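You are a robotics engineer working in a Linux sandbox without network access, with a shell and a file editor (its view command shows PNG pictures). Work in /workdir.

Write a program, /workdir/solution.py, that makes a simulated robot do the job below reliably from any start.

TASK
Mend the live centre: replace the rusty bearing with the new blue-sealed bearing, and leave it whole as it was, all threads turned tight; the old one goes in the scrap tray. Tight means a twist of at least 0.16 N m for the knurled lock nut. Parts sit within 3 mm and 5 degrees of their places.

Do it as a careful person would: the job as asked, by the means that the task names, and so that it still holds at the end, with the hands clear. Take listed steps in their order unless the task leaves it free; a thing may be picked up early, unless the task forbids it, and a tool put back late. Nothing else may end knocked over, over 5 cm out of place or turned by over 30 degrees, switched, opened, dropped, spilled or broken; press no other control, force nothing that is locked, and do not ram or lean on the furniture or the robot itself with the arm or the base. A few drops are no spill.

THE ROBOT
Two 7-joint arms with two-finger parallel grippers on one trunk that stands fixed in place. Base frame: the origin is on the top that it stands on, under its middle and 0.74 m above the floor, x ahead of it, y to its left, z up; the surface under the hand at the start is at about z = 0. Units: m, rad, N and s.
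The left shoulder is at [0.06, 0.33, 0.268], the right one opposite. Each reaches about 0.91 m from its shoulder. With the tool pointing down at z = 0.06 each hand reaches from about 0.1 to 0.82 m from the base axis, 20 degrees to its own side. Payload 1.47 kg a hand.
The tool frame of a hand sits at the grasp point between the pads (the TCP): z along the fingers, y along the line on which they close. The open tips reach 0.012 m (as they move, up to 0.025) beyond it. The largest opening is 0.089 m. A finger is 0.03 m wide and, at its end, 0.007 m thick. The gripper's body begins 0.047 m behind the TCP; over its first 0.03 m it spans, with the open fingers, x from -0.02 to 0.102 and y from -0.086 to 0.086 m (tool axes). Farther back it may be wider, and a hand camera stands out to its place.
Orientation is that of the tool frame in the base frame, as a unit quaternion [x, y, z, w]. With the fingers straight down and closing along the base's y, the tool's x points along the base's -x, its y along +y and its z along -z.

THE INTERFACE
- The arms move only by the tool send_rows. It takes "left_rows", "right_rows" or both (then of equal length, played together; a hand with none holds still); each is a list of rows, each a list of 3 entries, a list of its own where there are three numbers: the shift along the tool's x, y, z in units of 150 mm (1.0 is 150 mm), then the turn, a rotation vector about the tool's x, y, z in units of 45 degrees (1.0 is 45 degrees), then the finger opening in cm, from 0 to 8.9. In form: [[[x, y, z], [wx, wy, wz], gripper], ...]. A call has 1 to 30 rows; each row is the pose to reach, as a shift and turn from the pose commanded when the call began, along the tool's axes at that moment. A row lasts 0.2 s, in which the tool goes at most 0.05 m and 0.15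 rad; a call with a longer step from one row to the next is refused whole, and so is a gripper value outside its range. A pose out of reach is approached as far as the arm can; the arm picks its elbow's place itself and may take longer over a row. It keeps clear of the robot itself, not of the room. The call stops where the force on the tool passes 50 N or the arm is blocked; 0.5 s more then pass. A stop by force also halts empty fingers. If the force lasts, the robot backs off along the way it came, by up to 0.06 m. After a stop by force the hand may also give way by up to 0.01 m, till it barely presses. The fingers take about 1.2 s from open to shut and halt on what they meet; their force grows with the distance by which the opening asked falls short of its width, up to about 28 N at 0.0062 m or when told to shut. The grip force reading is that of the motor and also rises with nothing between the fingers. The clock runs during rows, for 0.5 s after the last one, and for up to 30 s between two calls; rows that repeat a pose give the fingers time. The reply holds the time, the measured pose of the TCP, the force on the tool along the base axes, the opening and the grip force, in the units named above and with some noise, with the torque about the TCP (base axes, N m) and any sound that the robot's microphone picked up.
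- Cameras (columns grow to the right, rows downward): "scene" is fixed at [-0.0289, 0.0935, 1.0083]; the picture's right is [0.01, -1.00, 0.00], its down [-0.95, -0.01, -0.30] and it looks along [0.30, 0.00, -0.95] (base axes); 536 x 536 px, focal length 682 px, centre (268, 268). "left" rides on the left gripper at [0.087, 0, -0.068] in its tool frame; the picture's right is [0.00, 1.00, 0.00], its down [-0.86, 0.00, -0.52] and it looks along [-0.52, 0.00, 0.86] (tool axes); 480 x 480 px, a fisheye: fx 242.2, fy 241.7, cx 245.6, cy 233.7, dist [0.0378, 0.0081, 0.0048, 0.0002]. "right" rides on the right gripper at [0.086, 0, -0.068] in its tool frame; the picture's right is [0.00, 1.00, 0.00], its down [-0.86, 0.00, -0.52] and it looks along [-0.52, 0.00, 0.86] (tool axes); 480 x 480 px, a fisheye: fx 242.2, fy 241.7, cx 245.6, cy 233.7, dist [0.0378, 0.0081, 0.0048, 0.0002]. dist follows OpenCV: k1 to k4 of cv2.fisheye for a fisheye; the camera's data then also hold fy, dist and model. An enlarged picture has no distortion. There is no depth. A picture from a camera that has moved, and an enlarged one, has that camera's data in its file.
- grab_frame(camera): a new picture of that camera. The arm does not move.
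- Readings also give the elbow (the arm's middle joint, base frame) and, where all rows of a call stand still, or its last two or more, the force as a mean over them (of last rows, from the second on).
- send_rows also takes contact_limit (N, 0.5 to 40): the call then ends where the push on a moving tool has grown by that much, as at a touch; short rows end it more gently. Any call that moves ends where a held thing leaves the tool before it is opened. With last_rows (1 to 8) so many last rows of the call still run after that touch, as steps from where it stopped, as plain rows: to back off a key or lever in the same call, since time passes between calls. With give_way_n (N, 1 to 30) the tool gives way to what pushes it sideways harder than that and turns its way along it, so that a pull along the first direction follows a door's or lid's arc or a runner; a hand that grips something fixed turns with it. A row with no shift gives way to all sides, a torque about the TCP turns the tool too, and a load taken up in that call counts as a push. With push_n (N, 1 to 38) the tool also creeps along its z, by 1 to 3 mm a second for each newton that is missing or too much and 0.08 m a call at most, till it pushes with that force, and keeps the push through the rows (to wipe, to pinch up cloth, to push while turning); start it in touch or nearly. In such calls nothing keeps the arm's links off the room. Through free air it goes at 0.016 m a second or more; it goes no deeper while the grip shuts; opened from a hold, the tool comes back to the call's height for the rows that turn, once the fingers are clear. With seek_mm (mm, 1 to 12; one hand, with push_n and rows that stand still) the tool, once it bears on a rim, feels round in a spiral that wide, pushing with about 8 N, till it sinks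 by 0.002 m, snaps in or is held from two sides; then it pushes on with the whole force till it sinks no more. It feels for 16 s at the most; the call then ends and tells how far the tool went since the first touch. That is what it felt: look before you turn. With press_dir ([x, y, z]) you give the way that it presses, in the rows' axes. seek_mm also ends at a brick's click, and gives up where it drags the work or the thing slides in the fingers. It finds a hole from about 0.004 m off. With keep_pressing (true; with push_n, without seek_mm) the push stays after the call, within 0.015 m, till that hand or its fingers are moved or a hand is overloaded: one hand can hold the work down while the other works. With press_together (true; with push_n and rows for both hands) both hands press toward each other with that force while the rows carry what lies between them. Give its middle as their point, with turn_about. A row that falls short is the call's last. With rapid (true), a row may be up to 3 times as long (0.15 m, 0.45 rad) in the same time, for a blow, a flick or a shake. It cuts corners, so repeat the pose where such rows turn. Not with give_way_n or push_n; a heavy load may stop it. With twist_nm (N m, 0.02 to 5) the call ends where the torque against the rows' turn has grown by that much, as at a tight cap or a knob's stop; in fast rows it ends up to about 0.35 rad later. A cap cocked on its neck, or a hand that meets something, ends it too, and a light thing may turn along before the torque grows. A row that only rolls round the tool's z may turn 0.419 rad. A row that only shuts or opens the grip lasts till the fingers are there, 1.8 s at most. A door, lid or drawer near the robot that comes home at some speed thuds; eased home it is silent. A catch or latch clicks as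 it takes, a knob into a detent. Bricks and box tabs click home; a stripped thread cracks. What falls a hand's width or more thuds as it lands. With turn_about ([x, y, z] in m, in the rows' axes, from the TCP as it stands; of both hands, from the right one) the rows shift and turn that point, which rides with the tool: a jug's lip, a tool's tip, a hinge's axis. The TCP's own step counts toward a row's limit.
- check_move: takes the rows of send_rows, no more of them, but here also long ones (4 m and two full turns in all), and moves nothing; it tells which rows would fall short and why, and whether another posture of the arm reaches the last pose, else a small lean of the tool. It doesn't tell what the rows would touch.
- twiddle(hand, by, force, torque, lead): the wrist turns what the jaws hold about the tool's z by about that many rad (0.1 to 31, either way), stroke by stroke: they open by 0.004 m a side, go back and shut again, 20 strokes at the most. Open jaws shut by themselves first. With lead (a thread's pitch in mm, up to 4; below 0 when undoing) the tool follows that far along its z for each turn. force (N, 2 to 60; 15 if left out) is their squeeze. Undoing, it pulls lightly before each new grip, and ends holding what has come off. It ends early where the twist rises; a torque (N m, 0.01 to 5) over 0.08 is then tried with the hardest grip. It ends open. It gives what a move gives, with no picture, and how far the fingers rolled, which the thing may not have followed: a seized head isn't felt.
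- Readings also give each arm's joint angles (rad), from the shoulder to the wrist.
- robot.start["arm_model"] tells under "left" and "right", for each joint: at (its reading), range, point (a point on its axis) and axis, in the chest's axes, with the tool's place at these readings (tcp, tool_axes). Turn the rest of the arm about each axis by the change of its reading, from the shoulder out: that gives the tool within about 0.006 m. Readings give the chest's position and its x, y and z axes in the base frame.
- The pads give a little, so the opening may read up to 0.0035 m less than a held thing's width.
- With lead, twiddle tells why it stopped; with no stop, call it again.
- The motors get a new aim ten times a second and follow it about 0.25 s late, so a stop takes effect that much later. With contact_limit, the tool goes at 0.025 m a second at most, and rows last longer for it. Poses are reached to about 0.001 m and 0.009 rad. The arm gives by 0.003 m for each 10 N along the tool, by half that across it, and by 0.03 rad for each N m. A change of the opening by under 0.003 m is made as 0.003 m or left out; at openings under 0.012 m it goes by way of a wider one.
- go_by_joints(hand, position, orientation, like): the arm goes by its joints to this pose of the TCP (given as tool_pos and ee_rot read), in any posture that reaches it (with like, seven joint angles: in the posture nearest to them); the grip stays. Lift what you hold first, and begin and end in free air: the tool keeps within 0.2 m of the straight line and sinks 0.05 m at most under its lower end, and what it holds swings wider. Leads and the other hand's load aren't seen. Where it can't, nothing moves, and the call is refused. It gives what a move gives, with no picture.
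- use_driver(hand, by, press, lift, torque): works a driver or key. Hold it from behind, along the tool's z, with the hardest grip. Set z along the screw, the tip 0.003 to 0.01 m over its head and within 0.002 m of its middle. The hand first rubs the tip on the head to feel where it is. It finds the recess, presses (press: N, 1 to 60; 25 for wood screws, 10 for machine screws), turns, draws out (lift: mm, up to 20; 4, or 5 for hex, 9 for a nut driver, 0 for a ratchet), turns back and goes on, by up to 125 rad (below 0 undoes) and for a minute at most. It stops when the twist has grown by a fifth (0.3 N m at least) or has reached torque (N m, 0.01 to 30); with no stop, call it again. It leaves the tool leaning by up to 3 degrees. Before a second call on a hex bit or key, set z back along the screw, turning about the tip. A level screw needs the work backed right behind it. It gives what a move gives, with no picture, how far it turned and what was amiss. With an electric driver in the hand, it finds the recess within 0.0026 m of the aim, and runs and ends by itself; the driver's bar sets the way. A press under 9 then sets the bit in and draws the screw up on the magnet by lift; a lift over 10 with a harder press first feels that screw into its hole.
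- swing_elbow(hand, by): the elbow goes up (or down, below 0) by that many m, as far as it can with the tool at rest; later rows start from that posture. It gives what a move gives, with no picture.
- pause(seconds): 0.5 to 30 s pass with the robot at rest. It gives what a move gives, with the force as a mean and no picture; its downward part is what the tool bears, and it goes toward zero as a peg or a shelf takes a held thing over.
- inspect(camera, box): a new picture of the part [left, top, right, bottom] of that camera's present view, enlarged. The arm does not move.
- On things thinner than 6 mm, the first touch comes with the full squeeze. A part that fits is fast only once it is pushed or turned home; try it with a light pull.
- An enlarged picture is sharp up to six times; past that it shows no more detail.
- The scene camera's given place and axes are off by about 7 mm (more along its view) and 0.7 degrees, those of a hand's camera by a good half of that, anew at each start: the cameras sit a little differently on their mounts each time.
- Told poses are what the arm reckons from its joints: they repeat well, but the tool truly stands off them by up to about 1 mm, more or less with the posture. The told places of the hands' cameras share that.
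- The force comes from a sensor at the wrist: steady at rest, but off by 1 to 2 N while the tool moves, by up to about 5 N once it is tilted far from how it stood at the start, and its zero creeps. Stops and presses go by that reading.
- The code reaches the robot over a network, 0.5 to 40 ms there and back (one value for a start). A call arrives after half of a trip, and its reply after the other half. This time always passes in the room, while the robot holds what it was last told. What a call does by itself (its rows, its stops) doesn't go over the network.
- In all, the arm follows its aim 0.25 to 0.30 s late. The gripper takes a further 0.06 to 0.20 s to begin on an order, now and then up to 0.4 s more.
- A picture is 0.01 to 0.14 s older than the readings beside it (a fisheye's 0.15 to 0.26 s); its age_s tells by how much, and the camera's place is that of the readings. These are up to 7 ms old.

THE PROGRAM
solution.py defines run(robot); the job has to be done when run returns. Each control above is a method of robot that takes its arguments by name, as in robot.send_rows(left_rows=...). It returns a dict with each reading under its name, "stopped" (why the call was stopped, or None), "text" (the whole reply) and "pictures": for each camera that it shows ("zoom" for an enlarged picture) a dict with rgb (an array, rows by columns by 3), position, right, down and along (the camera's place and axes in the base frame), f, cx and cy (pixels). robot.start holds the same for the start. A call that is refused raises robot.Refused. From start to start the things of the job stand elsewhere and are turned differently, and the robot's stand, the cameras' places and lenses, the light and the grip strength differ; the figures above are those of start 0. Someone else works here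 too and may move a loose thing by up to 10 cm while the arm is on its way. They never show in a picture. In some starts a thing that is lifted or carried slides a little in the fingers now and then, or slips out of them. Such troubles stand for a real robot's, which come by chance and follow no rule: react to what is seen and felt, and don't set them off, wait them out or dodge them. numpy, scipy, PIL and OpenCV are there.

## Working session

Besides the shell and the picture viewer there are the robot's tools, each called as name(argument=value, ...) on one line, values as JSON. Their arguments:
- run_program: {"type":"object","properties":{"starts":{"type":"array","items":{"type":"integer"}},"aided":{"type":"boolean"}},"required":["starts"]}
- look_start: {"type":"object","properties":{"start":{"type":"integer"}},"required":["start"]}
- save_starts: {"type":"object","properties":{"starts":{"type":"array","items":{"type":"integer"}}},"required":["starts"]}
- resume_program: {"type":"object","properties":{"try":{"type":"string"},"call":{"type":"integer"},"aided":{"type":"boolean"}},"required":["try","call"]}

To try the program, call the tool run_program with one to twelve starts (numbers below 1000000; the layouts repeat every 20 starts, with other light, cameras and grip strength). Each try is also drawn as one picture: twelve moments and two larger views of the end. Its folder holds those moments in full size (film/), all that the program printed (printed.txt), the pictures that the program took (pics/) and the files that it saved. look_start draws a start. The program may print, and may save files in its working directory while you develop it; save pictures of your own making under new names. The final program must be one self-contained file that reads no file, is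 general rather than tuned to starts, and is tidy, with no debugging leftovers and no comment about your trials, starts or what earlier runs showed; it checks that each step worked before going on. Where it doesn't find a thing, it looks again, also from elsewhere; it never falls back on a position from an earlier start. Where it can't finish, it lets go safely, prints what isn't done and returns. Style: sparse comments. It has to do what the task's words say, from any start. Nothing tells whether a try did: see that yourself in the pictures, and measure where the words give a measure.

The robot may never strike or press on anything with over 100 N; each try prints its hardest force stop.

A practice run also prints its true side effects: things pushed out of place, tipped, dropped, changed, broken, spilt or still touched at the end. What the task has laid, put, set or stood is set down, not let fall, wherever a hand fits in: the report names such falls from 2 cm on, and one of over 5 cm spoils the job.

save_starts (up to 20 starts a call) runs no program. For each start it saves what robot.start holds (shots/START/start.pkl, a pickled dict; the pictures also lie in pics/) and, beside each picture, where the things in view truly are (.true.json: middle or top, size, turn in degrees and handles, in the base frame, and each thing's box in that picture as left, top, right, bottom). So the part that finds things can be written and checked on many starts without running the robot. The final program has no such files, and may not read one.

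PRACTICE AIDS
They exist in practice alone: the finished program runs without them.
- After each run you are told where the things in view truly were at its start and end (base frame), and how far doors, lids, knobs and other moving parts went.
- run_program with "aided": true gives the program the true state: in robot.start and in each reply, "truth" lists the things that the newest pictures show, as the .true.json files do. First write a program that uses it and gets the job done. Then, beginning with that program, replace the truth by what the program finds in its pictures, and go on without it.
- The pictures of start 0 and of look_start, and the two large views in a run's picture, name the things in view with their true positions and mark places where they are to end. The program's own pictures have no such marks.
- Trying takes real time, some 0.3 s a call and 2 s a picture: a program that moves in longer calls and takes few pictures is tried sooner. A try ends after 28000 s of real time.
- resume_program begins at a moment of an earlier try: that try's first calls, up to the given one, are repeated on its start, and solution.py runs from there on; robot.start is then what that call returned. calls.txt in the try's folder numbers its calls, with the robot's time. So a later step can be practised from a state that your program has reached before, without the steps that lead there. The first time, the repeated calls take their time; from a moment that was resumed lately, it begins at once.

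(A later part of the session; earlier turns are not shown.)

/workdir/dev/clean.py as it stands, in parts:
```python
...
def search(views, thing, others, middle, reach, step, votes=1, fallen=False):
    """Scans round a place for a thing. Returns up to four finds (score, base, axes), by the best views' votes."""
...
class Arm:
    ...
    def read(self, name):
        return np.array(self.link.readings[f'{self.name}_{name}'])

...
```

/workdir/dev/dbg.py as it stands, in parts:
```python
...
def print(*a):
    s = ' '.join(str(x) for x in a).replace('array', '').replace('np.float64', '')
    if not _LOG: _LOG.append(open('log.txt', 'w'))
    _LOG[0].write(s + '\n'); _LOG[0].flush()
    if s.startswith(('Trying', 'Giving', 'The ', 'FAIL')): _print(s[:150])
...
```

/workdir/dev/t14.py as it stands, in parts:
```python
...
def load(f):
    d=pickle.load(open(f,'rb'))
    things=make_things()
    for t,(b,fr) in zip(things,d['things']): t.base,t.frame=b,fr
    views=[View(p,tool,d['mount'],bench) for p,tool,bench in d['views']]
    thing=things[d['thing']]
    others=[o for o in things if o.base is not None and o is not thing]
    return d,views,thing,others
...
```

View /workdir/runs/022_start34/film.png

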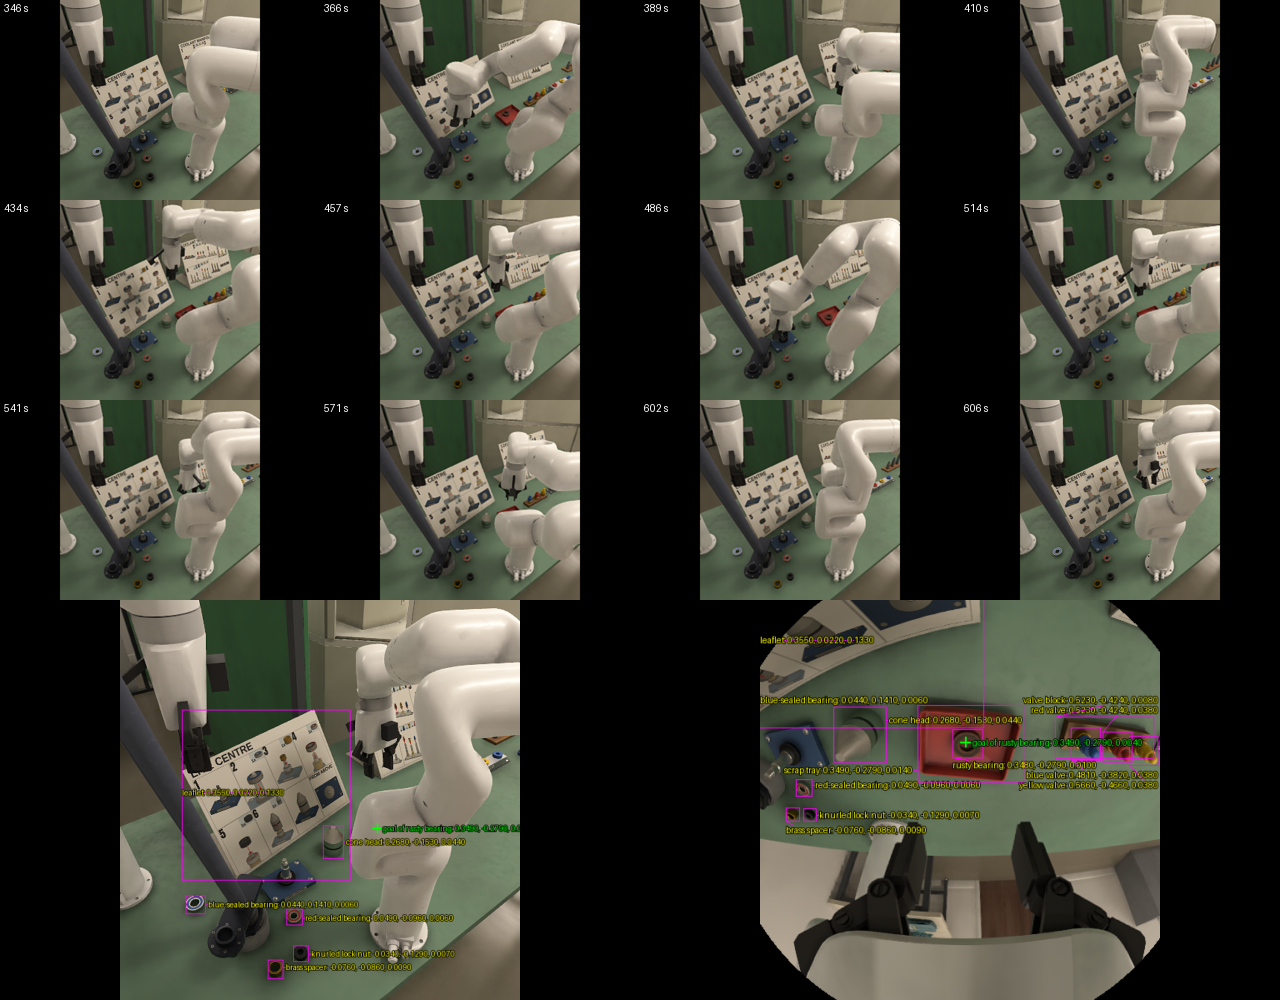

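```bash
cd /workdir; cut -c1-200 runs/022_start34/log.txt | grep -v "go_b.*w=0.0235" | sed -n 18,200p
```

```text
>> hunt rusty bearing t=374 #226
   search rusty bearing 5 views 0.5 3.3s [('0.69', ([ 0.3658, -0.25  ,  0.01  ]), ([0., 0., 1.])), ('0.42', ([ 0.5058, -0.402 ,  0.021 ]), ([-0.92,  0.38,  0.  ])), ('0.38', ([ 0.4778, -0.38  ,  0.006
   search rusty bearing 5 views 0.020920164833920778 0.3s [('0.80', ([ 0.3666, -0.2499,  0.0168]), ([0.34, 0.  , 0.94]))]
   examine rusty bearing True [ 0.3658 -0.25    0.01  ]  [0.3429 0.     0.9394]
>> scrap rusty bearing t=401 #253
>> pick_up rusty bearing t=401 #253
      #254 403.2 send1 p=[0.2925, -0.2497, 0.2201] yaw=180 tilt=0.2 F=[0.3, -0.1, -0.1] Tz=0.000 w=0.0660  
      #255 404.2 go_b p=[0.2924, -0.2497, 0.2503] yaw=-180 tilt=0.3 F=[0.4, -0.3, -0.1] Tz=0.000 w=0.0660  
      #256 408.2 go_b p=[0.4142, -0.2501, 0.2499] yaw=0 tilt=23.0 F=[0.5, -0.2, -0.1] Tz=-0.010 w=0.0660  
      #257 409.3 go_b p=[0.4145, -0.2497, 0.1404] yaw=0 tilt=23.0 F=[1.1, -0.6, 0.1] Tz=-0.030 w=0.0664  
   hover right [ 0.4142 -0.2499  0.1405] strain 0.00 q [0.14  0.077 0.042 2.187 0.068 1.276 0.147]
      #259 410.5 send3 p=[0.3793, -0.2497, 0.0598] yaw=0 tilt=23.0 F=[0.6, -0.3, 0.0] Tz=-0.020 w=0.0660  
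      #260 412.5 send9 p=[0.3751, -0.2493, 0.0469] yaw=0 tilt=23.0 F=[0.8, -0.1, 1.5] Tz=-0.010 w=0.0664 {'contact_limit': 5} stopped in row 8 (right hand): the force on the tool changed
Trying again: the fingers met something on the way to the rusty bearing.
>> recover rusty bearing t=412 #260
      #261 414.5 send7 p=[0.4144, -0.2503, 0.1411] yaw=0 tilt=22.8 F=[0.7, -0.2, -0.3] Tz=-0.010 w=0.0660  
      #262 415.8 send1 p=[0.4146, -0.2501, 0.1411] yaw=0 tilt=23.0 F=[0.7, -0.2, -0.3] Tz=-0.010 w=0.0240  
      #263 416.9 go_b p=[0.4157, -0.2491, 0.25] yaw=0 tilt=22.6 F=[0.9, -0.3, 0.0] Tz=-0.020 w=0.0240  
      #264 419.0 go_b p=[0.1409, -0.0571, 0.2498] yaw=113 tilt=0.2 F=[0.5, -0.4, 0.0] Tz=0.000 w=0.0240  
      #265 420.1 go_b p=[0.1412, -0.0568, 0.15] yaw=112 tilt=0.2 F=[0.5, -0.2, 0.0] Tz=0.010 w=0.0240  
   hover right [ 0.1414 -0.0566  0.1495] strain 0.00 q [ 1.244 -0.55   0.038  2.779  0.023  0.916 -0.696]
      #267 426.3 send28 p=[0.1412, -0.0562, 0.067] yaw=112 tilt=0.2 F=[0.3, -0.3, -0.1] Tz=0.010 w=0.0240 {'contact_limit': 5} 
      #268 428.0 send6 p=[0.1416, -0.0563, 0.1504] yaw=112 tilt=0.1 F=[0.4, -0.2, -0.1] Tz=0.000 w=0.0240  
   felt rusty bearing False -6.0 mm over its seat
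>> hunt rusty bearing t=428 #268
      #269 431.1 go_b p=[0.2642, -0.25, 0.3] yaw=180 tilt=0.3 F=[0.4, -0.2, -0.3] Tz=0.000 w=0.0240  
      #271 433.6 go_b p=[0.3147, -0.1629, 0.3003] yaw=120 tilt=0.2 F=[0.6, -0.5, -0.1] Tz=0.000 w=0.0240  
      #273 435.7 go_b p=[0.4151, -0.1633, 0.2998] yaw=60 tilt=0.1 F=[0.5, -0.4, -0.2] Tz=0.000 w=0.0240  
      #275 437.8 go_b p=[0.4644, -0.2501, 0.2999] yaw=-0 tilt=0.3 F=[0.5, -0.2, -0.1] Tz=0.000 w=0.0240  
      #277 439.8 go_b p=[0.4148, -0.3365, 0.3004] yaw=-60 tilt=0.2 F=[0.4, 0.0, -0.3] Tz=0.000 w=0.0240  
      #279 442.1 go_b p=[0.3142, -0.3363, 0.2999] yaw=-120 tilt=0.3 F=[0.6, -0.1, 0.0] Tz=0.010 w=0.0240  
   search rusty bearing 6 views 0.5 3.9s [('0.84', ([ 0.3685, -0.2499,  0.01  ]), ([0., 0., 1.])), ('0.45', ([ 0.4725, -0.3659,  0.021 ]), ([-0.71,  0.71,  0.  ])), ('0.44', ([ 0.5045, -0.4099,  0.006
      #281 447.4 go_b p=[0.3319, -0.3133, 0.2201] yaw=-120 tilt=0.4 F=[0.6, -0.2, -0.1] Tz=0.000 w=0.0240  
      #284 449.8 go_b p=[0.4053, -0.3137, 0.22] yaw=-60 tilt=0.2 F=[0.4, -0.2, -0.2] Tz=0.000 w=0.0240  
      #287 451.9 go_b p=[0.4417, -0.2496, 0.22] yaw=-0 tilt=0.2 F=[0.5, -0.3, 0.0] Tz=0.000 w=0.0240  
      #290 453.2 go_b p=[0.4417, -0.2501, 0.2499] yaw=-0 tilt=0.0 F=[0.3, -0.4, -0.2] Tz=0.000 w=0.0240  
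      #291 455.9 go_b p=[0.3318, -0.1865, 0.2506] yaw=120 tilt=0.2 F=[0.7, -0.3, -0.1] Tz=0.000 w=0.0240  
      #292 456.8 go_b p=[0.3322, -0.1864, 0.2204] yaw=120 tilt=0.1 F=[0.6, -0.3, 0.1] Tz=0.000 w=0.0240  
      #295 459.3 go_b p=[0.2952, -0.2498, 0.22] yaw=180 tilt=0.3 F=[0.5, -0.2, -0.1] Tz=0.000 w=0.0240  
   search rusty bearing 5 views 0.020920164833920778 0.3s [('0.78', ([ 0.3656, -0.2498,  0.0168]), ([ 0.24, -0.24,  0.94]))]
   examine rusty bearing True [ 0.3685 -0.2499  0.01  ]  [ 0.2425 -0.2425  0.9394]
>> scrap rusty bearing t=459 #297
>> pick_up rusty bearing t=459 #297
      #298 461.2 send1 p=[0.2951, -0.2498, 0.2198] yaw=180 tilt=0.3 F=[0.4, -0.4, 0.0] Tz=-0.010 w=0.0660  
      #299 462.9 go_b p=[0.3995, -0.284, 0.1402] yaw=135 tilt=23.1 F=[0.6, -0.4, -0.3] Tz=0.010 w=0.0660  
   hover right [ 0.3993 -0.2835  0.1405] strain 0.00 q [-0.016 -0.072 -0.017  2.377  0.295  1.155 -2.552]
      #301 464.0 send3 p=[0.374, -0.2592, 0.059] yaw=135 tilt=23.1 F=[1.0, -0.4, -0.6] Tz=0.020 w=0.0660  
      #302 466.2 send8 p=[0.3678, -0.2523, 0.0375] yaw=135 tilt=23.0 F=[0.8, -0.5, -0.1] Tz=0.010 w=0.0660 {'contact_limit': 5} 
      #303 471.9 send2 p=[0.3691, -0.2519, 0.0382] yaw=135 tilt=23.0 F=[-0.2, -0.4, 3.4] Tz=-0.030 w=0.0440  
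      #304 474.1 send8 p=[0.3988, -0.2836, 0.1407] yaw=135 tilt=22.8 F=[0.7, -0.2, -0.4] Tz=0.020 w=0.0000  
Trying again: the rusty bearing has slipped out.
>> recover rusty bearing t=474 #304
      #305 475.6 send1 p=[0.399, -0.2836, 0.1407] yaw=135 tilt=22.8 F=[0.7, -0.3, -0.2] Tz=0.020 w=0.0581  
      #306 476.3 send1 p=[0.4015, -0.2862, 0.1488] yaw=135 tilt=22.8 F=[0.5, -0.3, 0.0] Tz=0.000 w=0.0581  
      #307 477.7 send1 p=[0.4015, -0.286, 0.1489] yaw=135 tilt=22.8 F=[0.7, -0.3, -0.4] Tz=0.020 w=0.0240  
      #308 479.9 go_b p=[0.1415, -0.0566, 0.1495] yaw=180 tilt=0.1 F=[0.8, -0.2, -0.1] Tz=0.000 w=0.0240  
   hover right [ 0.1414 -0.0566  0.1495] strain 0.00 q [ 1.276 -0.552  0.007  2.782  0.003  0.911 -1.861]
      #310 486.0 send28 p=[0.1415, -0.0563, 0.0669] yaw=180 tilt=0.2 F=[0.6, -0.3, 0.1] Tz=0.000 w=0.0240 {'contact_limit': 5} 
      #311 487.8 send6 p=[0.1411, -0.0567, 0.1494] yaw=180 tilt=0.0 F=[0.6, -0.1, -0.1] Tz=-0.010 w=0.0240  
   felt rusty bearing False -6.1 mm over its seat
>> hunt rusty bearing t=488 #311
      #312 489.7 go_b p=[0.2991, -0.2839, 0.3001] yaw=180 tilt=0.1 F=[0.4, -0.1, -0.1] Tz=0.000 w=0.0240  
      #314 492.3 go_b p=[0.3496, -0.1963, 0.2997] yaw=120 tilt=0.1 F=[0.5, -0.1, -0.1] Tz=0.010 w=0.0240  
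      #316 494.4 go_b p=[0.4499, -0.1972, 0.3006] yaw=60 tilt=0.2 F=[0.4, -0.4, 0.0] Tz=0.000 w=0.0240  
      #318 496.5 go_b p=[0.4994, -0.2829, 0.3002] yaw=-0 tilt=0.3 F=[0.5, -0.2, -0.2] Tz=0.000 w=0.0240  
      #320 498.6 go_b p=[0.4494, -0.3701, 0.3] yaw=-60 tilt=0.2 F=[0.6, 0.0, -0.1] Tz=0.000 w=0.0240  
      #322 500.8 go_b p=[0.3484, -0.3699, 0.3] yaw=-120 tilt=0.3 F=[0.6, -0.2, 0.2] Tz=0.000 w=0.0240  
   search rusty bearing 6 views 0.5 3.7s [('0.87', ([ 0.3433, -0.2675,  0.01  ]), ([0., 0., 1.])), ('0.45', ([ 0.5033, -0.3995,  0.021 ]), ([1., 0., 0.])), ('0.37', ([ 0.4673, -0.3915,  0.021 ]), ([0.
      #324 506.1 go_b p=[0.3067, -0.3307, 0.22] yaw=-120 tilt=0.4 F=[0.3, -0.4, 0.1] Tz=0.000 w=0.0240  
      #327 508.4 go_b p=[0.3799, -0.331, 0.2199] yaw=-60 tilt=0.3 F=[0.4, -0.2, -0.3] Tz=0.000 w=0.0240  
      #330 510.5 go_b p=[0.4164, -0.2674, 0.2201] yaw=0 tilt=0.1 F=[0.7, -0.3, -0.1] Tz=0.010 w=0.0240  
      #333 513.6 go_b p=[0.3066, -0.2042, 0.2202] yaw=120 tilt=0.2 F=[0.6, -0.1, -0.2] Tz=0.000 w=0.0240  
      #336 516.2 go_b p=[0.2697, -0.2678, 0.2196] yaw=180 tilt=0.2 F=[0.3, 0.0, -0.2] Tz=0.000 w=0.0240  
   search rusty bearing 5 views 0.020920164833920778 0.2s [('0.75', ([ 0.3426, -0.2674,  0.01  ]), ([0., 0., 1.]))]
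   examine rusty bearing True [ 0.3433 -0.2675  0.01  ]  [0. 0. 1.]
>> scrap rusty bearing t=516 #338
>> pick_up rusty bearing t=516 #338
      #339 518.2 send1 p=[0.2699, -0.2677, 0.2196] yaw=180 tilt=0.2 F=[0.4, -0.1, 0.1] Tz=0.000 w=0.0664  
      #340 520.8 go_b p=[0.3335, -0.2895, 0.1436] yaw=68 tilt=11.6 F=[0.5, -0.3, -0.1] Tz=0.020 w=0.0664  
   hover right [ 0.3334 -0.2897  0.1437] strain 0.00 q [ 0.045 -0.656 -0.021  2.892  0.236  0.84  -1.3  ]
   score rusty bearing ['1.00']
   score rusty bearing ['1.00']
   share 0.76
   confirm rusty bearing True 
      #344 522.0 send1 p=[0.3333, -0.2894, 0.1436] yaw=68 tilt=11.6 F=[0.3, -0.2, -0.2] Tz=0.020 w=0.0664  
   hover right [ 0.3333 -0.2893  0.1437] strain 0.00 q [ 0.045 -0.658 -0.019  2.894  0.234  0.84  -1.302]
      #346 523.1 send3 p=[0.3397, -0.2729, 0.0577] yaw=68 tilt=11.5 F=[0.0, -0.7, -0.3] Tz=0.010 w=0.0664  
      #347 525.5 send9 p=[0.3422, -0.2689, 0.0343] yaw=68 tilt=11.6 F=[0.4, -0.4, -0.2] Tz=0.010 w=0.0664 {'contact_limit': 5} 
      #348 527.0 send2 p=[0.3421, -0.2689, 0.0343] yaw=68 tilt=11.6 F=[0.3, -0.3, 0.1] Tz=0.010 w=0.0411  
      #349 529.1 send8 p=[0.3333, -0.2894, 0.1442] yaw=68 tilt=11.6 F=[0.6, -0.4, -0.8] Tz=0.020 w=0.0411  
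      #350 534.4 go_b p=[0.3661, -0.2516, 0.1439] yaw=-135 tilt=11.5 F=[0.5, -0.2, -0.6] Tz=-0.020 w=0.0411  
   hover right [ 0.3661 -0.2513  0.1437] strain 0.00 q [ 0.291 -0.264  0.019  2.546 -0.103  1.04   2.723]
   score scrap tray ['0.87', '0.55']
   score scrap tray ['0.89', '0.54', '0.46']
   share 0.89
   confirm scrap tray True 
      #354 535.5 go_b p=[0.3653, -0.2614, 0.1433] yaw=-135 tilt=11.5 F=[0.5, -0.2, -0.7] Tz=-0.020 w=0.0411  
   hover right [ 0.3651 -0.2609  0.1437] strain 0.00 q [ 0.279 -0.276  0.005  2.559 -0.112  1.037  2.704]
      #356 536.7 send3 p=[0.3528, -0.2729, 0.0584] yaw=-135 tilt=11.5 F=[0.3, -0.3, -0.6] Tz=-0.020 w=0.0407  
      #357 537.5 send10 p=[0.3521, -0.2743, 0.0512] yaw=-135 tilt=11.5 F=[0.7, 0.0, -0.1] Tz=-0.010 w=0.0255 {'contact_limit': 4} stopped in row 3 (right hand): the held thing left the tool;
Trying again: the rusty bearing has slipped out.
>> recover rusty bearing t=538 #357
      #358 539.1 send1 p=[0.3521, -0.2743, 0.0512] yaw=-135 tilt=11.5 F=[0.7, 0.0, -0.1] Tz=-0.010 w=0.0581  
      #359 541.0 send7 p=[0.3658, -0.2603, 0.1479] yaw=-135 tilt=11.5 F=[0.4, 0.0, 0.1] Tz=-0.010 w=0.0581  
      #360 542.4 send1 p=[0.3657, -0.2602, 0.1479] yaw=-135 tilt=11.5 F=[0.5, -0.1, 0.1] Tz=-0.010 w=0.0240  
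      #361 544.2 go_b p=[0.1413, -0.0566, 0.1493] yaw=-67 tilt=0.2 F=[0.8, -0.3, 0.0] Tz=0.010 w=0.0240  
   hover right [ 0.1414 -0.0566  0.1495] strain 0.00 q [ 1.223 -0.552  0.061  2.782  0.037  0.913  2.426]
      #363 550.4 send28 p=[0.1413, -0.0569, 0.0668] yaw=-67 tilt=0.1 F=[0.3, -0.4, 0.1] Tz=0.000 w=0.0240 {'contact_limit': 5} 
      #364 552.1 send6 p=[0.1413, -0.057, 0.1494] yaw=-67 tilt=0.0 F=[0.5, -0.3, -0.5] Tz=0.000 w=0.0240  
   felt rusty bearing False -6.2 mm over its seat
>> hunt rusty bearing t=552 #364
      #365 554.4 go_b p=[0.3016, -0.3611, 0.3004] yaw=-120 tilt=0.2 F=[0.6, -0.2, -0.3] Tz=0.000 w=0.0240  
      #367 556.6 go_b p=[0.4023, -0.3603, 0.2999] yaw=-60 tilt=0.2 F=[0.5, 0.0, -0.1] Tz=0.000 w=0.0240  
      #369 558.7 go_b p=[0.4518, -0.2745, 0.2996] yaw=0 tilt=0.0 F=[0.3, -0.6, -0.1] Tz=0.000 w=0.0240  
      #371 560.7 go_b p=[0.4023, -0.1874, 0.3002] yaw=60 tilt=0.2 F=[0.5, -0.5, -0.1] Tz=0.000 w=0.0240  
      #373 562.8 go_b p=[0.3018, -0.1877, 0.3] yaw=120 tilt=0.1 F=[0.4, -0.4, 0.3] Tz=0.000 w=0.0240  
      #375 565.4 go_b p=[0.252, -0.2744, 0.2997] yaw=180 tilt=0.2 F=[0.6, -0.2, -0.1] Tz=0.000 w=0.0240  
   search rusty bearing 6 views 0.5 3.9s [('0.74', ([ 0.3481, -0.2663,  0.025 ]), ([-0.92,  0.38,  0.  ])), ('0.48', ([ 0.4721, -0.3663,  0.021 ]), ([-0.71,  0.71,  0.  ])), ('0.45', ([ 0.5121, -0.390
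      #377 570.8 go_b p=[0.2751, -0.2666, 0.2201] yaw=180 tilt=0.0 F=[0.5, -0.3, 0.0] Tz=0.000 w=0.0240  
      #380 573.3 go_b p=[0.3116, -0.203, 0.2203] yaw=120 tilt=0.4 F=[0.4, -0.6, 0.1] Tz=-0.010 w=0.0240  
      #383 576.4 go_b p=[0.4217, -0.2665, 0.2205] yaw=0 tilt=0.3 F=[0.4, -0.5, -0.1] Tz=0.000 w=0.0240  
      #386 578.5 go_b p=[0.3845, -0.3297, 0.2197] yaw=-60 tilt=0.1 F=[0.3, -0.2, -0.1] Tz=0.000 w=0.0240  
      #389 580.9 go_b p=[0.3117, -0.3295, 0.2196] yaw=-120 tilt=0.2 F=[0.7, -0.3, -0.1] Tz=0.000 w=0.0240  
   search rusty bearing 5 views 0.020920164833920778 0.1s [('0.79', ([ 0.3519, -0.273 ,  0.01  ]), ([0., 0., 1.]))]
   examine rusty bearing True [ 0.3481 -0.2663  0.025 ]  [0. 0. 1.]
>> scrap rusty bearing t=581 #391
>> pick_up rusty bearing t=581 #391
      #392 582.7 send1 p=[0.3118, -0.3294, 0.2195] yaw=-120 tilt=0.2 F=[0.6, -0.3, 0.1] Tz=0.000 w=0.0660  
      #393 584.0 go_b p=[0.3429, -0.2954, 0.1437] yaw=-113 tilt=11.3 F=[0.4, -0.6, 0.1] Tz=0.020 w=0.0660  
   hover right [ 0.3427 -0.2952  0.1437] strain 0.00 q [-0.01  -0.611  0.021  2.864  0.265  0.827  1.799]
   score rusty bearing ['0.93']
   score rusty bearing ['1.00']
   share 0.71
   confirm rusty bearing True 
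      #397 585.2 send1 p=[0.3406, -0.2947, 0.1435] yaw=-113 tilt=11.5 F=[0.4, -0.4, 0.0] Tz=0.020 w=0.0660  
   hover right [ 0.341  -0.2944  0.1437] strain 0.00 q [-0.01  -0.625  0.023  2.875  0.265  0.829  1.803]
      #399 586.4 send3 p=[0.348, -0.2784, 0.0575] yaw=-112 tilt=11.4 F=[0.5, -0.7, 0.1] Tz=0.030 w=0.0660  
      #400 588.7 send9 p=[0.3493, -0.2741, 0.0343] yaw=-112 tilt=11.4 F=[0.4, -0.3, 0.0] Tz=0.010 w=0.0660 {'contact_limit': 5} 
      #401 590.2 send2 p=[0.3494, -0.2741, 0.0344] yaw=-113 tilt=11.5 F=[0.5, -0.5, 0.2] Tz=0.030 w=0.0411  
      #402 592.4 send8 p=[0.3402, -0.2948, 0.1435] yaw=-112 tilt=11.4 F=[0.5, -0.3, -1.0] Tz=0.020 w=0.0411  
      #403 595.6 go_b p=[0.365, -0.2607, 0.1436] yaw=45 tilt=11.6 F=[0.5, -0.3, -0.7] Tz=-0.020 w=0.0411  
   hover right [ 0.3651 -0.2609  0.1437] strain 0.00 q [ 0.323 -0.274 -0.038  2.557 -0.122  1.04  -0.426]
   score scrap tray ['0.88', '0.61', '0.56', '0.47']
   score scrap tray ['0.90', '0.61', '0.56', '0.46']
   share 0.76
   confirm scrap tray True 
      #407 596.7 send1 p=[0.3651, -0.2617, 0.1433] yaw=45 tilt=11.5 F=[0.5, -0.1, -0.8] Tz=-0.010 w=0.0411  
   hover right [ 0.3654 -0.2618  0.1437] strain 0.00 q [ 0.321 -0.274 -0.04   2.557 -0.122  1.04  -0.426]
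      #409 597.9 send3 p=[0.3531, -0.2741, 0.0587] yaw=45 tilt=11.5 F=[0.7, 0.1, -0.5] Tz=-0.010 w=0.0411  
      #410 600.5 send10 p=[0.3494, -0.2779, 0.0342] yaw=45 tilt=11.6 F=[0.1, -0.4, 0.6] Tz=-0.010 w=0.0411 {'contact_limit': 4} stopped in row 10 (right hand): the force on the tool change
      #411 601.8 send2 p=[0.3494, -0.2779, 0.0342] yaw=45 tilt=11.6 F=[0.5, -0.2, 0.0] Tz=-0.020 w=0.0557  
      #412 603.9 send8 p=[0.3644, -0.2623, 0.1372] yaw=45 tilt=11.4 F=[0.5, -0.1, -0.1] Tz=-0.020 w=0.0557  
   score scrap tray ['0.99', '0.68', '0.62', '0.48']
   score scrap tray ['1.00', '0.64', '0.64']
   share 0.77
   confirm scrap tray True 
The steps are done.
      #415 606.0 send6 p=[0.3757, -0.2505, 0.2182] yaw=45 tilt=11.4 F=[0.4, -0.2, -0.2] Tz=-0.020 w=0.0557  
```

```bash
cd /workdir; grep -h "PEEK" runs/*/printed.txt runs/*/log.txt 2>/dev/null | awk '{print}' | cut -c1-150 | python3 -c "
import sys,re
n=0
for l in sys.stdin:
    m=re.search(r'mm\) \[(.*?)\]',l)
    v=[float(x) for x in m.group(1).replace(',',' ').split()]
    n+=1
    if max(abs(x) for x in v)>1.8: print(l.strip())
print(n)
"; cat dev/t14.py; ls runs/*/search_*.pkl | wc -l
```

```text
PEEK  cone head true-expected (tool axes, mm) [ 0.1 -0.2  3.4] tilt 0 z [0.108, 0.198] @50
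PEEK  red bearing true-expected (tool axes, mm) [ 2.3 -1.6 -0.4] tilt 0 z [0.112, 0.123] @334
PEEK  red bearing true-expected (tool axes, mm) [ 1.9 -0.2  0.5] tilt 0 z [0.112, 0.123] @211
PEEK  cone head true-expected (tool axes, mm) [ 0.5 -1.   4. ] tilt 1 z [0.107, 0.196] @550
PEEK  blue bearing true-expected (tool axes, mm) [-0.3 -0.2  2.3] tilt 0 z [0.11, 0.122] @290
PEEK  blue bearing true-expected (tool axes, mm) [ 31.6 218.   64.4] tilt 0 z [0.007, 0.068] @270
PEEK  blue bearing true-expected (tool axes, mm) [-124.9 -318.4  130.1] tilt 0 z [0.007, 0.068] @284
PEEK  lock nut true-expected (tool axes, mm) [-205.4 -133.9  133.6] tilt 180 z [0.0, 0.013] @370
PEEK  red bearing true-expected (tool axes, mm) [-151.4 -169.2  127.8] tilt 0 z [0.0, 0.011] @432
PEEK  red bearing true-expected (tool axes, mm) [  0.7   1.1 113.8] tilt 0 z [0.0, 0.011] @432
PEEK  blue bearing true-expected (tool axes, mm) [179.7 -54.  127.8] tilt 0 z [0.0, 0.012] @432
PEEK  cone head true-expected (tool axes, mm) [ 13.6  -0.2 100.6] tilt 0 z [0.0, 0.089] @432
PEEK  cone head true-expected (tool axes, mm) [  1.9  -0.7 116.3] tilt 0 z [0.0, 0.089] @432
128
import pickle, glob, sys, time, re, numpy as np
exec(open('/workdir/dev/p1.py').read()+open('/workdir/dev/p2.py').read())
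np.set_printoptions(precision=3, suppress=True, linewidth=200)
def load(f):
    d=pickle.load(open(f,'rb'))
    things=make_things()
    for t,(b,fr) in zip(things,d['things']): t.base,t.frame=b,fr
    views=[View(p,tool,d['mount'],bench) for p,tool,bench in d['views']]
    thing=things[d['thing']]
    others=[o for o in things if o.base is not None and o is not thing]
    return d,views,thing,others
def sheet(files,out,S=400):
    rows=[]
    for f in files:
        d,views,thing,others=load(f)
        finds=search(views,thing,others,*d['args'])
        if 'P' in sys.argv[1]: finds=[polish(views,4,thing,d['args'][0]-thing.height/2*UP,np.eye(3))]
        if 'U' in sys.argv[1]: finds=[(0,d['args'][0]-thing.height/2*UP,np.eye(3))]
        print(f,thing.name,[('%.2f'%s,b+thing.height/2*fr[:,2],fr[:,2]) for s,b,fr in finds])
        row=[]
        for v in views[:4]:
            im=v.picture['rgb'][...,::-1].copy()
            k=S/im.shape[0]; im=cv2.resize(im,(S,S))
            if finds:
                s,b,fr=finds[0]
                B,F=thing.facing(b[None],fr[None],v.eye)
                txt=[]
                for (c,p),col in zip(thing.probes,[(0,255,255),(255,0,255),(0,255,0),(255,255,255)]):
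                    P=B[0]+p@F[0].T
                    txt.append('%.2f'%v.shows(c,P).mean())
                    for u in v.project(P): cv2.circle(im,tuple((u*k).astype(int).tolist()),1,col,-1)
                P=thing.outskirts(B,F,v)[0]; txt.append('%.2f'%v.shows(thing.ground,P).mean())
                for u in v.project(P): cv2.circle(im,tuple((u*k).astype(int).tolist()),1,(0,0,255),-1)
                cv2.putText(im,' '.join(txt),(3,14),0,0.45,(255,255,255),1)
            row.append(im)
        row+= [np.zeros((S,S,3),np.uint8)]*(4-len(row))
        rows.append(np.hstack(row))
    cv2.imwrite(out,np.vstack(rows))
if __name__=='__main__':
    sheet(['/workdir/runs/%s/search_%s.pkl'%(sys.argv[1].strip('PU'),k) for k in sys.argv[2:]],'/workdir/dev/o.png')
140
```

```bash
cd /workdir; cat > dev/t17.py <<'E'
import sys; sys.argv.append('x')
exec(open('/workdir/dev/t14.py').read().split("if __name__")[0])
for f in sorted(glob.glob('/workdir/runs/*/search_*.pkl')):
    try: d,views,thing,others=load(f)
    except Exception as e: print(f,'ERR',e); continue
    if d['args'][1]>0.1 or not isinstance(thing,Part): continue
    middle,reach,step,votes,_=d['args']
    flat=search(views,thing,others,middle,reach,step,votes,False)[:1]
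    al=search(views,thing,others,middle,reach,step,votes,True)[:1]
    t=d.get('truth')
    fmt=lambda L:[('%.2f'%s,(b+thing.height/2*fr[:,2]).round(3).tolist(),int(np.degrees(np.arccos(min(1,fr[2,2]))))) for s,b,fr in L]
    print(f[14:],thing.name,len(views),'flat',fmt(flat),'any',fmt(al),'T',t and (t['centre'],t['tilt']))
E
python3 dev/t17.py 2>&1 | cut -c1-230
```

```text
017_start8/search_1011.pkl cone head 4 flat [] any [('0.50', [0.289, 0.084, 0.026], 89)] T ([0.283, 0.086, 0.044], 0)
017_start8/search_1023.pkl cone head 4 flat [] any [('0.32', [0.309, 0.11, 0.026], 89)] T ([0.283, 0.086, 0.044], 0)
017_start8/search_1048.pkl cone head 7 flat [] any [] T ([0.283, 0.086, 0.044], 0)
017_start8/search_1066.pkl cone head 4 flat [] any [('0.47', [0.289, 0.083, 0.026], 89)] T ([0.283, 0.086, 0.044], 0)
017_start8/search_1078.pkl cone head 4 flat [] any [('0.38', [0.308, 0.11, 0.026], 89)] T ([0.283, 0.086, 0.044], 0)
017_start8/search_1087.pkl cone head 3 flat [] any [] T ([0.283, 0.086, 0.044], 0)
017_start8/search_1103.pkl cone head 4 flat [] any [('0.69', [0.286, 0.087, 0.026], 89)] T ([0.283, 0.086, 0.044], 0)
017_start8/search_209.pkl spacer 3 flat [('0.49', [0.098, 0.196, 0.009], 0)] any [('0.94', [0.102, 0.195, 0.015], 89)] T ([0.1, 0.195, 0.015], 90)
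017_start8/search_262.pkl lock nut 3 flat [('0.94', [0.056, 0.15, 0.006], 0)] any [('0.94', [0.056, 0.15, 0.006], 0)] T ([0.054, 0.15, 0.007], 180)
017_start8/search_339.pkl red bearing 6 flat [('0.41', [0.16, -0.064, 0.006], 0)] any [('0.95', [0.16, -0.067, 0.015], 37)] T ([0.177, 0.158, 0.006], 0)
017_start8/search_407.pkl blue bearing 4 flat [('0.23', [0.23, -0.142, 0.02], 0)] any [('0.24', [0.213, -0.146, 0.035], 89)] T ([0.163, 0.048, 0.006], 0)
017_start8/search_419.pkl blue bearing 4 flat [] any [('0.20', [0.179, -0.141, 0.028], 89)] T ([0.163, 0.048, 0.006], 0)
017_start8/search_436.pkl blue bearing 5 flat [('0.21', [0.26, -0.114, 0.007], 0)] any [('0.23', [0.258, -0.114, 0.022], 89)] T ([0.163, 0.048, 0.006], 0)
017_start8/search_452.pkl blue bearing 4 flat [('0.24', [0.229, -0.14, 0.02], 0)] any [('0.24', [0.221, -0.147, 0.035], 89)] T ([0.163, 0.048, 0.006], 0)
017_start8/search_472.pkl blue bearing 6 flat [('0.29', [0.179, -0.04, 0.02], 0)] any [('0.29', [0.179, -0.04, 0.02], 0)] T ([0.163, 0.048, 0.006], 0)
017_start8/search_489.pkl blue bearing 5 flat [('0.22', [0.166, -0.132, 0.011], 0)] any [('0.22', [0.18, -0.144, 0.028], 89)] T ([0.163, 0.048, 0.006], 0)
017_start8/search_511.pkl blue bearing 4 flat [('0.24', [0.221, -0.133, 0.02], 0)] any [('0.24', [0.221, -0.133, 0.02], 0)] T ([0.163, 0.048, 0.006], 0)
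017_start8/search_525.pkl blue bearing 4 flat [('0.20', [0.227, -0.149, 0.015], 0)] any [('0.22', [0.215, -0.148, 0.033], 89)] T ([0.163, 0.048, 0.006], 0)
017_start8/search_544.pkl blue bearing 5 flat [('0.21', [0.189, -0.155, 0.01], 0)] any [('0.23', [0.191, -0.152, 0.024], 89)] T ([0.163, 0.048, 0.006], 0)
017_start8/search_568.pkl blue bearing 4 flat [('0.24', [0.236, -0.141, 0.02], 0)] any [('0.24', [0.236, -0.141, 0.02], 0)] T ([0.163, 0.048, 0.006], 0)
017_start8/search_595.pkl blue bearing 6 flat [('0.27', [0.179, -0.04, 0.02], 0)] any [('0.30', [0.182, -0.043, 0.035], 89)] T ([0.163, 0.048, 0.006], 0)
017_start8/search_609.pkl blue bearing 4 flat [('0.27', [0.248, -0.042, 0.017], 0)] any [('0.27', [0.243, -0.037, 0.035], 89)] T ([0.163, 0.048, 0.006], 0)
017_start8/search_623.pkl blue bearing 4 flat [('0.24', [0.237, -0.141, 0.02], 0)] any [('0.26', [0.221, -0.148, 0.035], 89)] T ([0.163, 0.048, 0.006], 0)
017_start8/search_648.pkl blue bearing 5 flat [('0.26', [0.244, -0.037, 0.02], 0)] any [('0.27', [0.243, -0.035, 0.035], 89)] T ([0.163, 0.048, 0.006], 0)
017_start8/search_668.pkl blue bearing 6 flat [('0.26', [0.18, -0.039, 0.02], 0)] any [('0.32', [0.187, -0.036, 0.035], 89)] T ([0.163, 0.048, 0.006], 0)
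017_start8/search_682.pkl blue bearing 4 flat [('0.23', [0.231, -0.145, 0.02], 0)] any [('0.24', [0.228, -0.139, 0.035], 89)] T ([0.163, 0.048, 0.006], 0)
017_start8/search_700.pkl blue bearing 4 flat [('0.24', [0.231, -0.141, 0.02], 0)] any [('0.24', [0.231, -0.141, 0.02], 0)] T ([0.163, 0.048, 0.006], 0)
017_start8/search_719.pkl blue bearing 5 flat [('0.27', [0.243, -0.037, 0.02], 0)] any [('0.27', [0.245, -0.036, 0.035], 89)] T ([0.163, 0.048, 0.006], 0)
017_start8/search_738.pkl blue bearing 5 flat [('0.22', [0.163, -0.129, 0.009], 0)] any [('0.22', [0.172, -0.134, 0.029], 89)] T ([0.163, 0.048, 0.006], 0)
017_start8/search_787.pkl cone head 3 flat [] any [('0.57', [0.287, 0.085, 0.026], 89)] T ([0.283, 0.086, 0.044], 0)
017_start8/search_800.pkl cone head 3 flat [] any [('0.53', [0.309, 0.109, 0.026], 89)] T ([0.283, 0.086, 0.044], 0)
017_start8/search_823.pkl cone head 7 flat [] any [] T ([0.283, 0.086, 0.044], 0)
017_start8/search_836.pkl cone head 3 flat [] any [] T ([0.283, 0.086, 0.044], 0)
017_start8/search_847.pkl cone head 3 flat [] any [] T ([0.283, 0.086, 0.044], 0)
017_start8/search_861.pkl cone head 4 flat [] any [] T ([0.283, 0.086, 0.044], 0)
017_start8/search_895.pkl cone head 8 flat [] any [] T ([0.283, 0.086, 0.044], 0)
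017_start8/search_921.pkl cone head 8 flat [] any [] T ([0.283, 0.086, 0.044], 0)
017_start8/search_947.pkl cone head 8 flat [] any [] T ([0.283, 0.086, 0.044], 0)
017_start8/search_966.pkl cone head 3 flat [] any [] T ([0.283, 0.086, 0.044], 0)
017_start8/search_986.pkl cone head 5 flat [] any [] T ([0.283, 0.086, 0.044], 0)
017_start8/search_995.pkl cone head 3 flat [] any [] T ([0.283, 0.086, 0.044], 0)
018_start28/search_341.pkl cone head 5 flat [] any [] T None
018_start28/search_359.pkl cone head 2 flat [] any [] T None
018_start28/search_391.pkl cone head 6 flat [] any [] T None
018_start28/search_417.pkl cone head 8 flat [] any [] T None
018_start28/search_445.pkl cone head 7 flat [] any [] T None
018_start28/search_463.pkl cone head 4 flat [] any [] T None
018_start28/search_504.pkl cone head 9 flat [] any [] T None
018_start28/search_524.pkl cone head 6 flat [] any [] T None
018_start28/search_561.pkl cone head 9 flat [] any [] T None
018_start34/search_248.pkl spacer 6 flat [('1.00', [-0.056, -0.065, 0.009], 0)] any [('1.00', [-0.056, -0.065, 0.009], 0)] T None
018_start34/search_481.pkl cone head 9 flat [] any [] T None
018_start34/search_505.pkl cone head 8 flat [] any [] T None
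018_start34/search_534.pkl cone head 9 flat [] any [] T None
018_start34/search_565.pkl cone head 5 flat [] any [] T None
018_start34/search_592.pkl cone head 9 flat [] any [] T None
018_start34/search_627.pkl cone head 9 flat [] any [] T None
018_start34/search_651.pkl cone head 8 flat [] any [('0.21', [0.384, -0.075, 0.026], 89)] T None
018_start34/search_680.pkl cone head 9 flat [] any [] T None
018_start34/search_719.pkl cone head 9 flat [('0.28', [0.266, -0.153, 0.044], 0)] any [('0.28', [0.266, -0.153, 0.044], 0)] T None
018_start34/search_739.pkl cone head 6 flat [] any [] T None
018_start34/search_753.pkl cone head 4 flat [] any [] T None
018_start34/search_767.pkl cone head 4 flat [] any [] T None
018_start34/search_810.pkl cone head 9 flat [('0.42', [0.268, -0.154, 0.044], 0)] any [('0.42', [0.268, -0.154, 0.044], 0)] T None
018_start34/search_824.pkl cone head 3 flat [] any [] T None
018_start34/search_842.pkl cone head 5 flat [] any [] T None
018_start34/search_863.pkl cone head 6 flat [] any [] T None
018_start38/search_311.pkl spacer 9 flat [('1.00', [0.326, -0.017, 0.009], 0)] any [('1.00', [0.326, -0.017, 0.009], 0)] T None
020_start34/search_165.pkl rusty bearing 4 flat [('0.97', [0.224, -0.1, 0.006], 0)] any [('0.97', [0.224, -0.1, 0.006], 0)] T None
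020_start34/search_213.pkl rusty bearing 4 flat [('0.34', [0.404, -0.315, 0.006], 0)] any [('0.61', [0.407, -0.319, 0.021], 89)] T None
020_start34/search_246.pkl rusty bearing 4 flat [('0.32', [0.405, -0.315, 0.006], 0)] any [('0.61', [0.408, -0.321, 0.021], 89)] T None
020_start34/search_284.pkl rusty bearing 5 flat [('0.45', [0.403, -0.319, 0.006], 0)] any [('0.73', [0.407, -0.32, 0.017], 37)] T None
020_start34/search_322.pkl rusty bearing 5 flat [('0.51', [0.403, -0.319, 0.006], 0)] any [('0.73', [0.406, -0.319, 0.021], 89)] T None
020_start34/search_360.pkl rusty bearing 5 flat [('0.49', [0.404, -0.318, 0.006], 0)] any [('0.71', [0.407, -0.32, 0.021], 89)] T None
020_start43/search_201.pkl blue bearing 8 flat [('1.00', [0.44, 0.227, 0.006], 0)] any [('1.00', [0.44, 0.227, 0.006], 0)] T None
020_start47/search_373.pkl cone head 5 flat [] any [] T None
020_start47/search_393.pkl cone head 4 flat [] any [] T None
020_start47/search_405.pkl cone head 4 flat [] any [] T None
020_start47/search_417.pkl cone head 4 flat [] any [] T None
020_start47/search_442.pkl cone head 5 flat [] any [] T None
020_start47/search_469.pkl cone head 6 flat [] any [] T None
020_start47/search_491.pkl cone head 7 flat [] any [('0.32', [0.374, 0.487, 0.026], 89)] T None
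020_start47/search_517.pkl cone head 8 flat [] any [] T None
020_start47/search_532.pkl cone head 4 flat [] any [] T None
020_start47/search_558.pkl cone head 4 flat [] any [] T None
020_start47/search_570.pkl cone head 4 flat [] any [] T None
021_start34/search_253.pkl rusty bearing 5 flat [('0.76', [0.369, -0.249, 0.01], 0)] any [('0.76', [0.369, -0.249, 0.01], 0)] T None
022_start34/search_253.pkl rusty bearing 5 flat [('0.75', [0.368, -0.25, 0.01], 0)] any [('0.80', [0.367, -0.25, 0.017], 20)] T None
022_start34/search_297.pkl rusty bearing 5 flat [('0.78', [0.368, -0.25, 0.01], 0)] any [('0.78', [0.366, -0.25, 0.017], 20)] T None
022_start34/search_338.pkl rusty bearing 5 flat [('0.75', [0.343, -0.267, 0.01], 0)] any [('0.75', [0.343, -0.267, 0.01], 0)] T None
022_start34/search_391.pkl rusty bearing 5 flat [('0.79', [0.352, -0.273, 0.01], 0)] any [('0.79', [0.352, -0.273, 0.01], 0)] T None
```

```bash
cd /workdir; python3 dev/t14.py 022_start34 253 338 391
```

```text
/workdir/runs/022_start34/search_253.pkl rusty bearing [('0.80', array([ 0.367, -0.25 ,  0.017]), array([0.343, 0.   , 0.939]))]
/workdir/runs/022_start34/search_338.pkl rusty bearing [('0.75', array([ 0.343, -0.267,  0.01 ]), array([0., 0., 1.]))]
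/workdir/runs/022_start34/search_391.pkl rusty bearing [('0.79', array([ 0.352, -0.273,  0.01 ]), array([0., 0., 1.]))]
```

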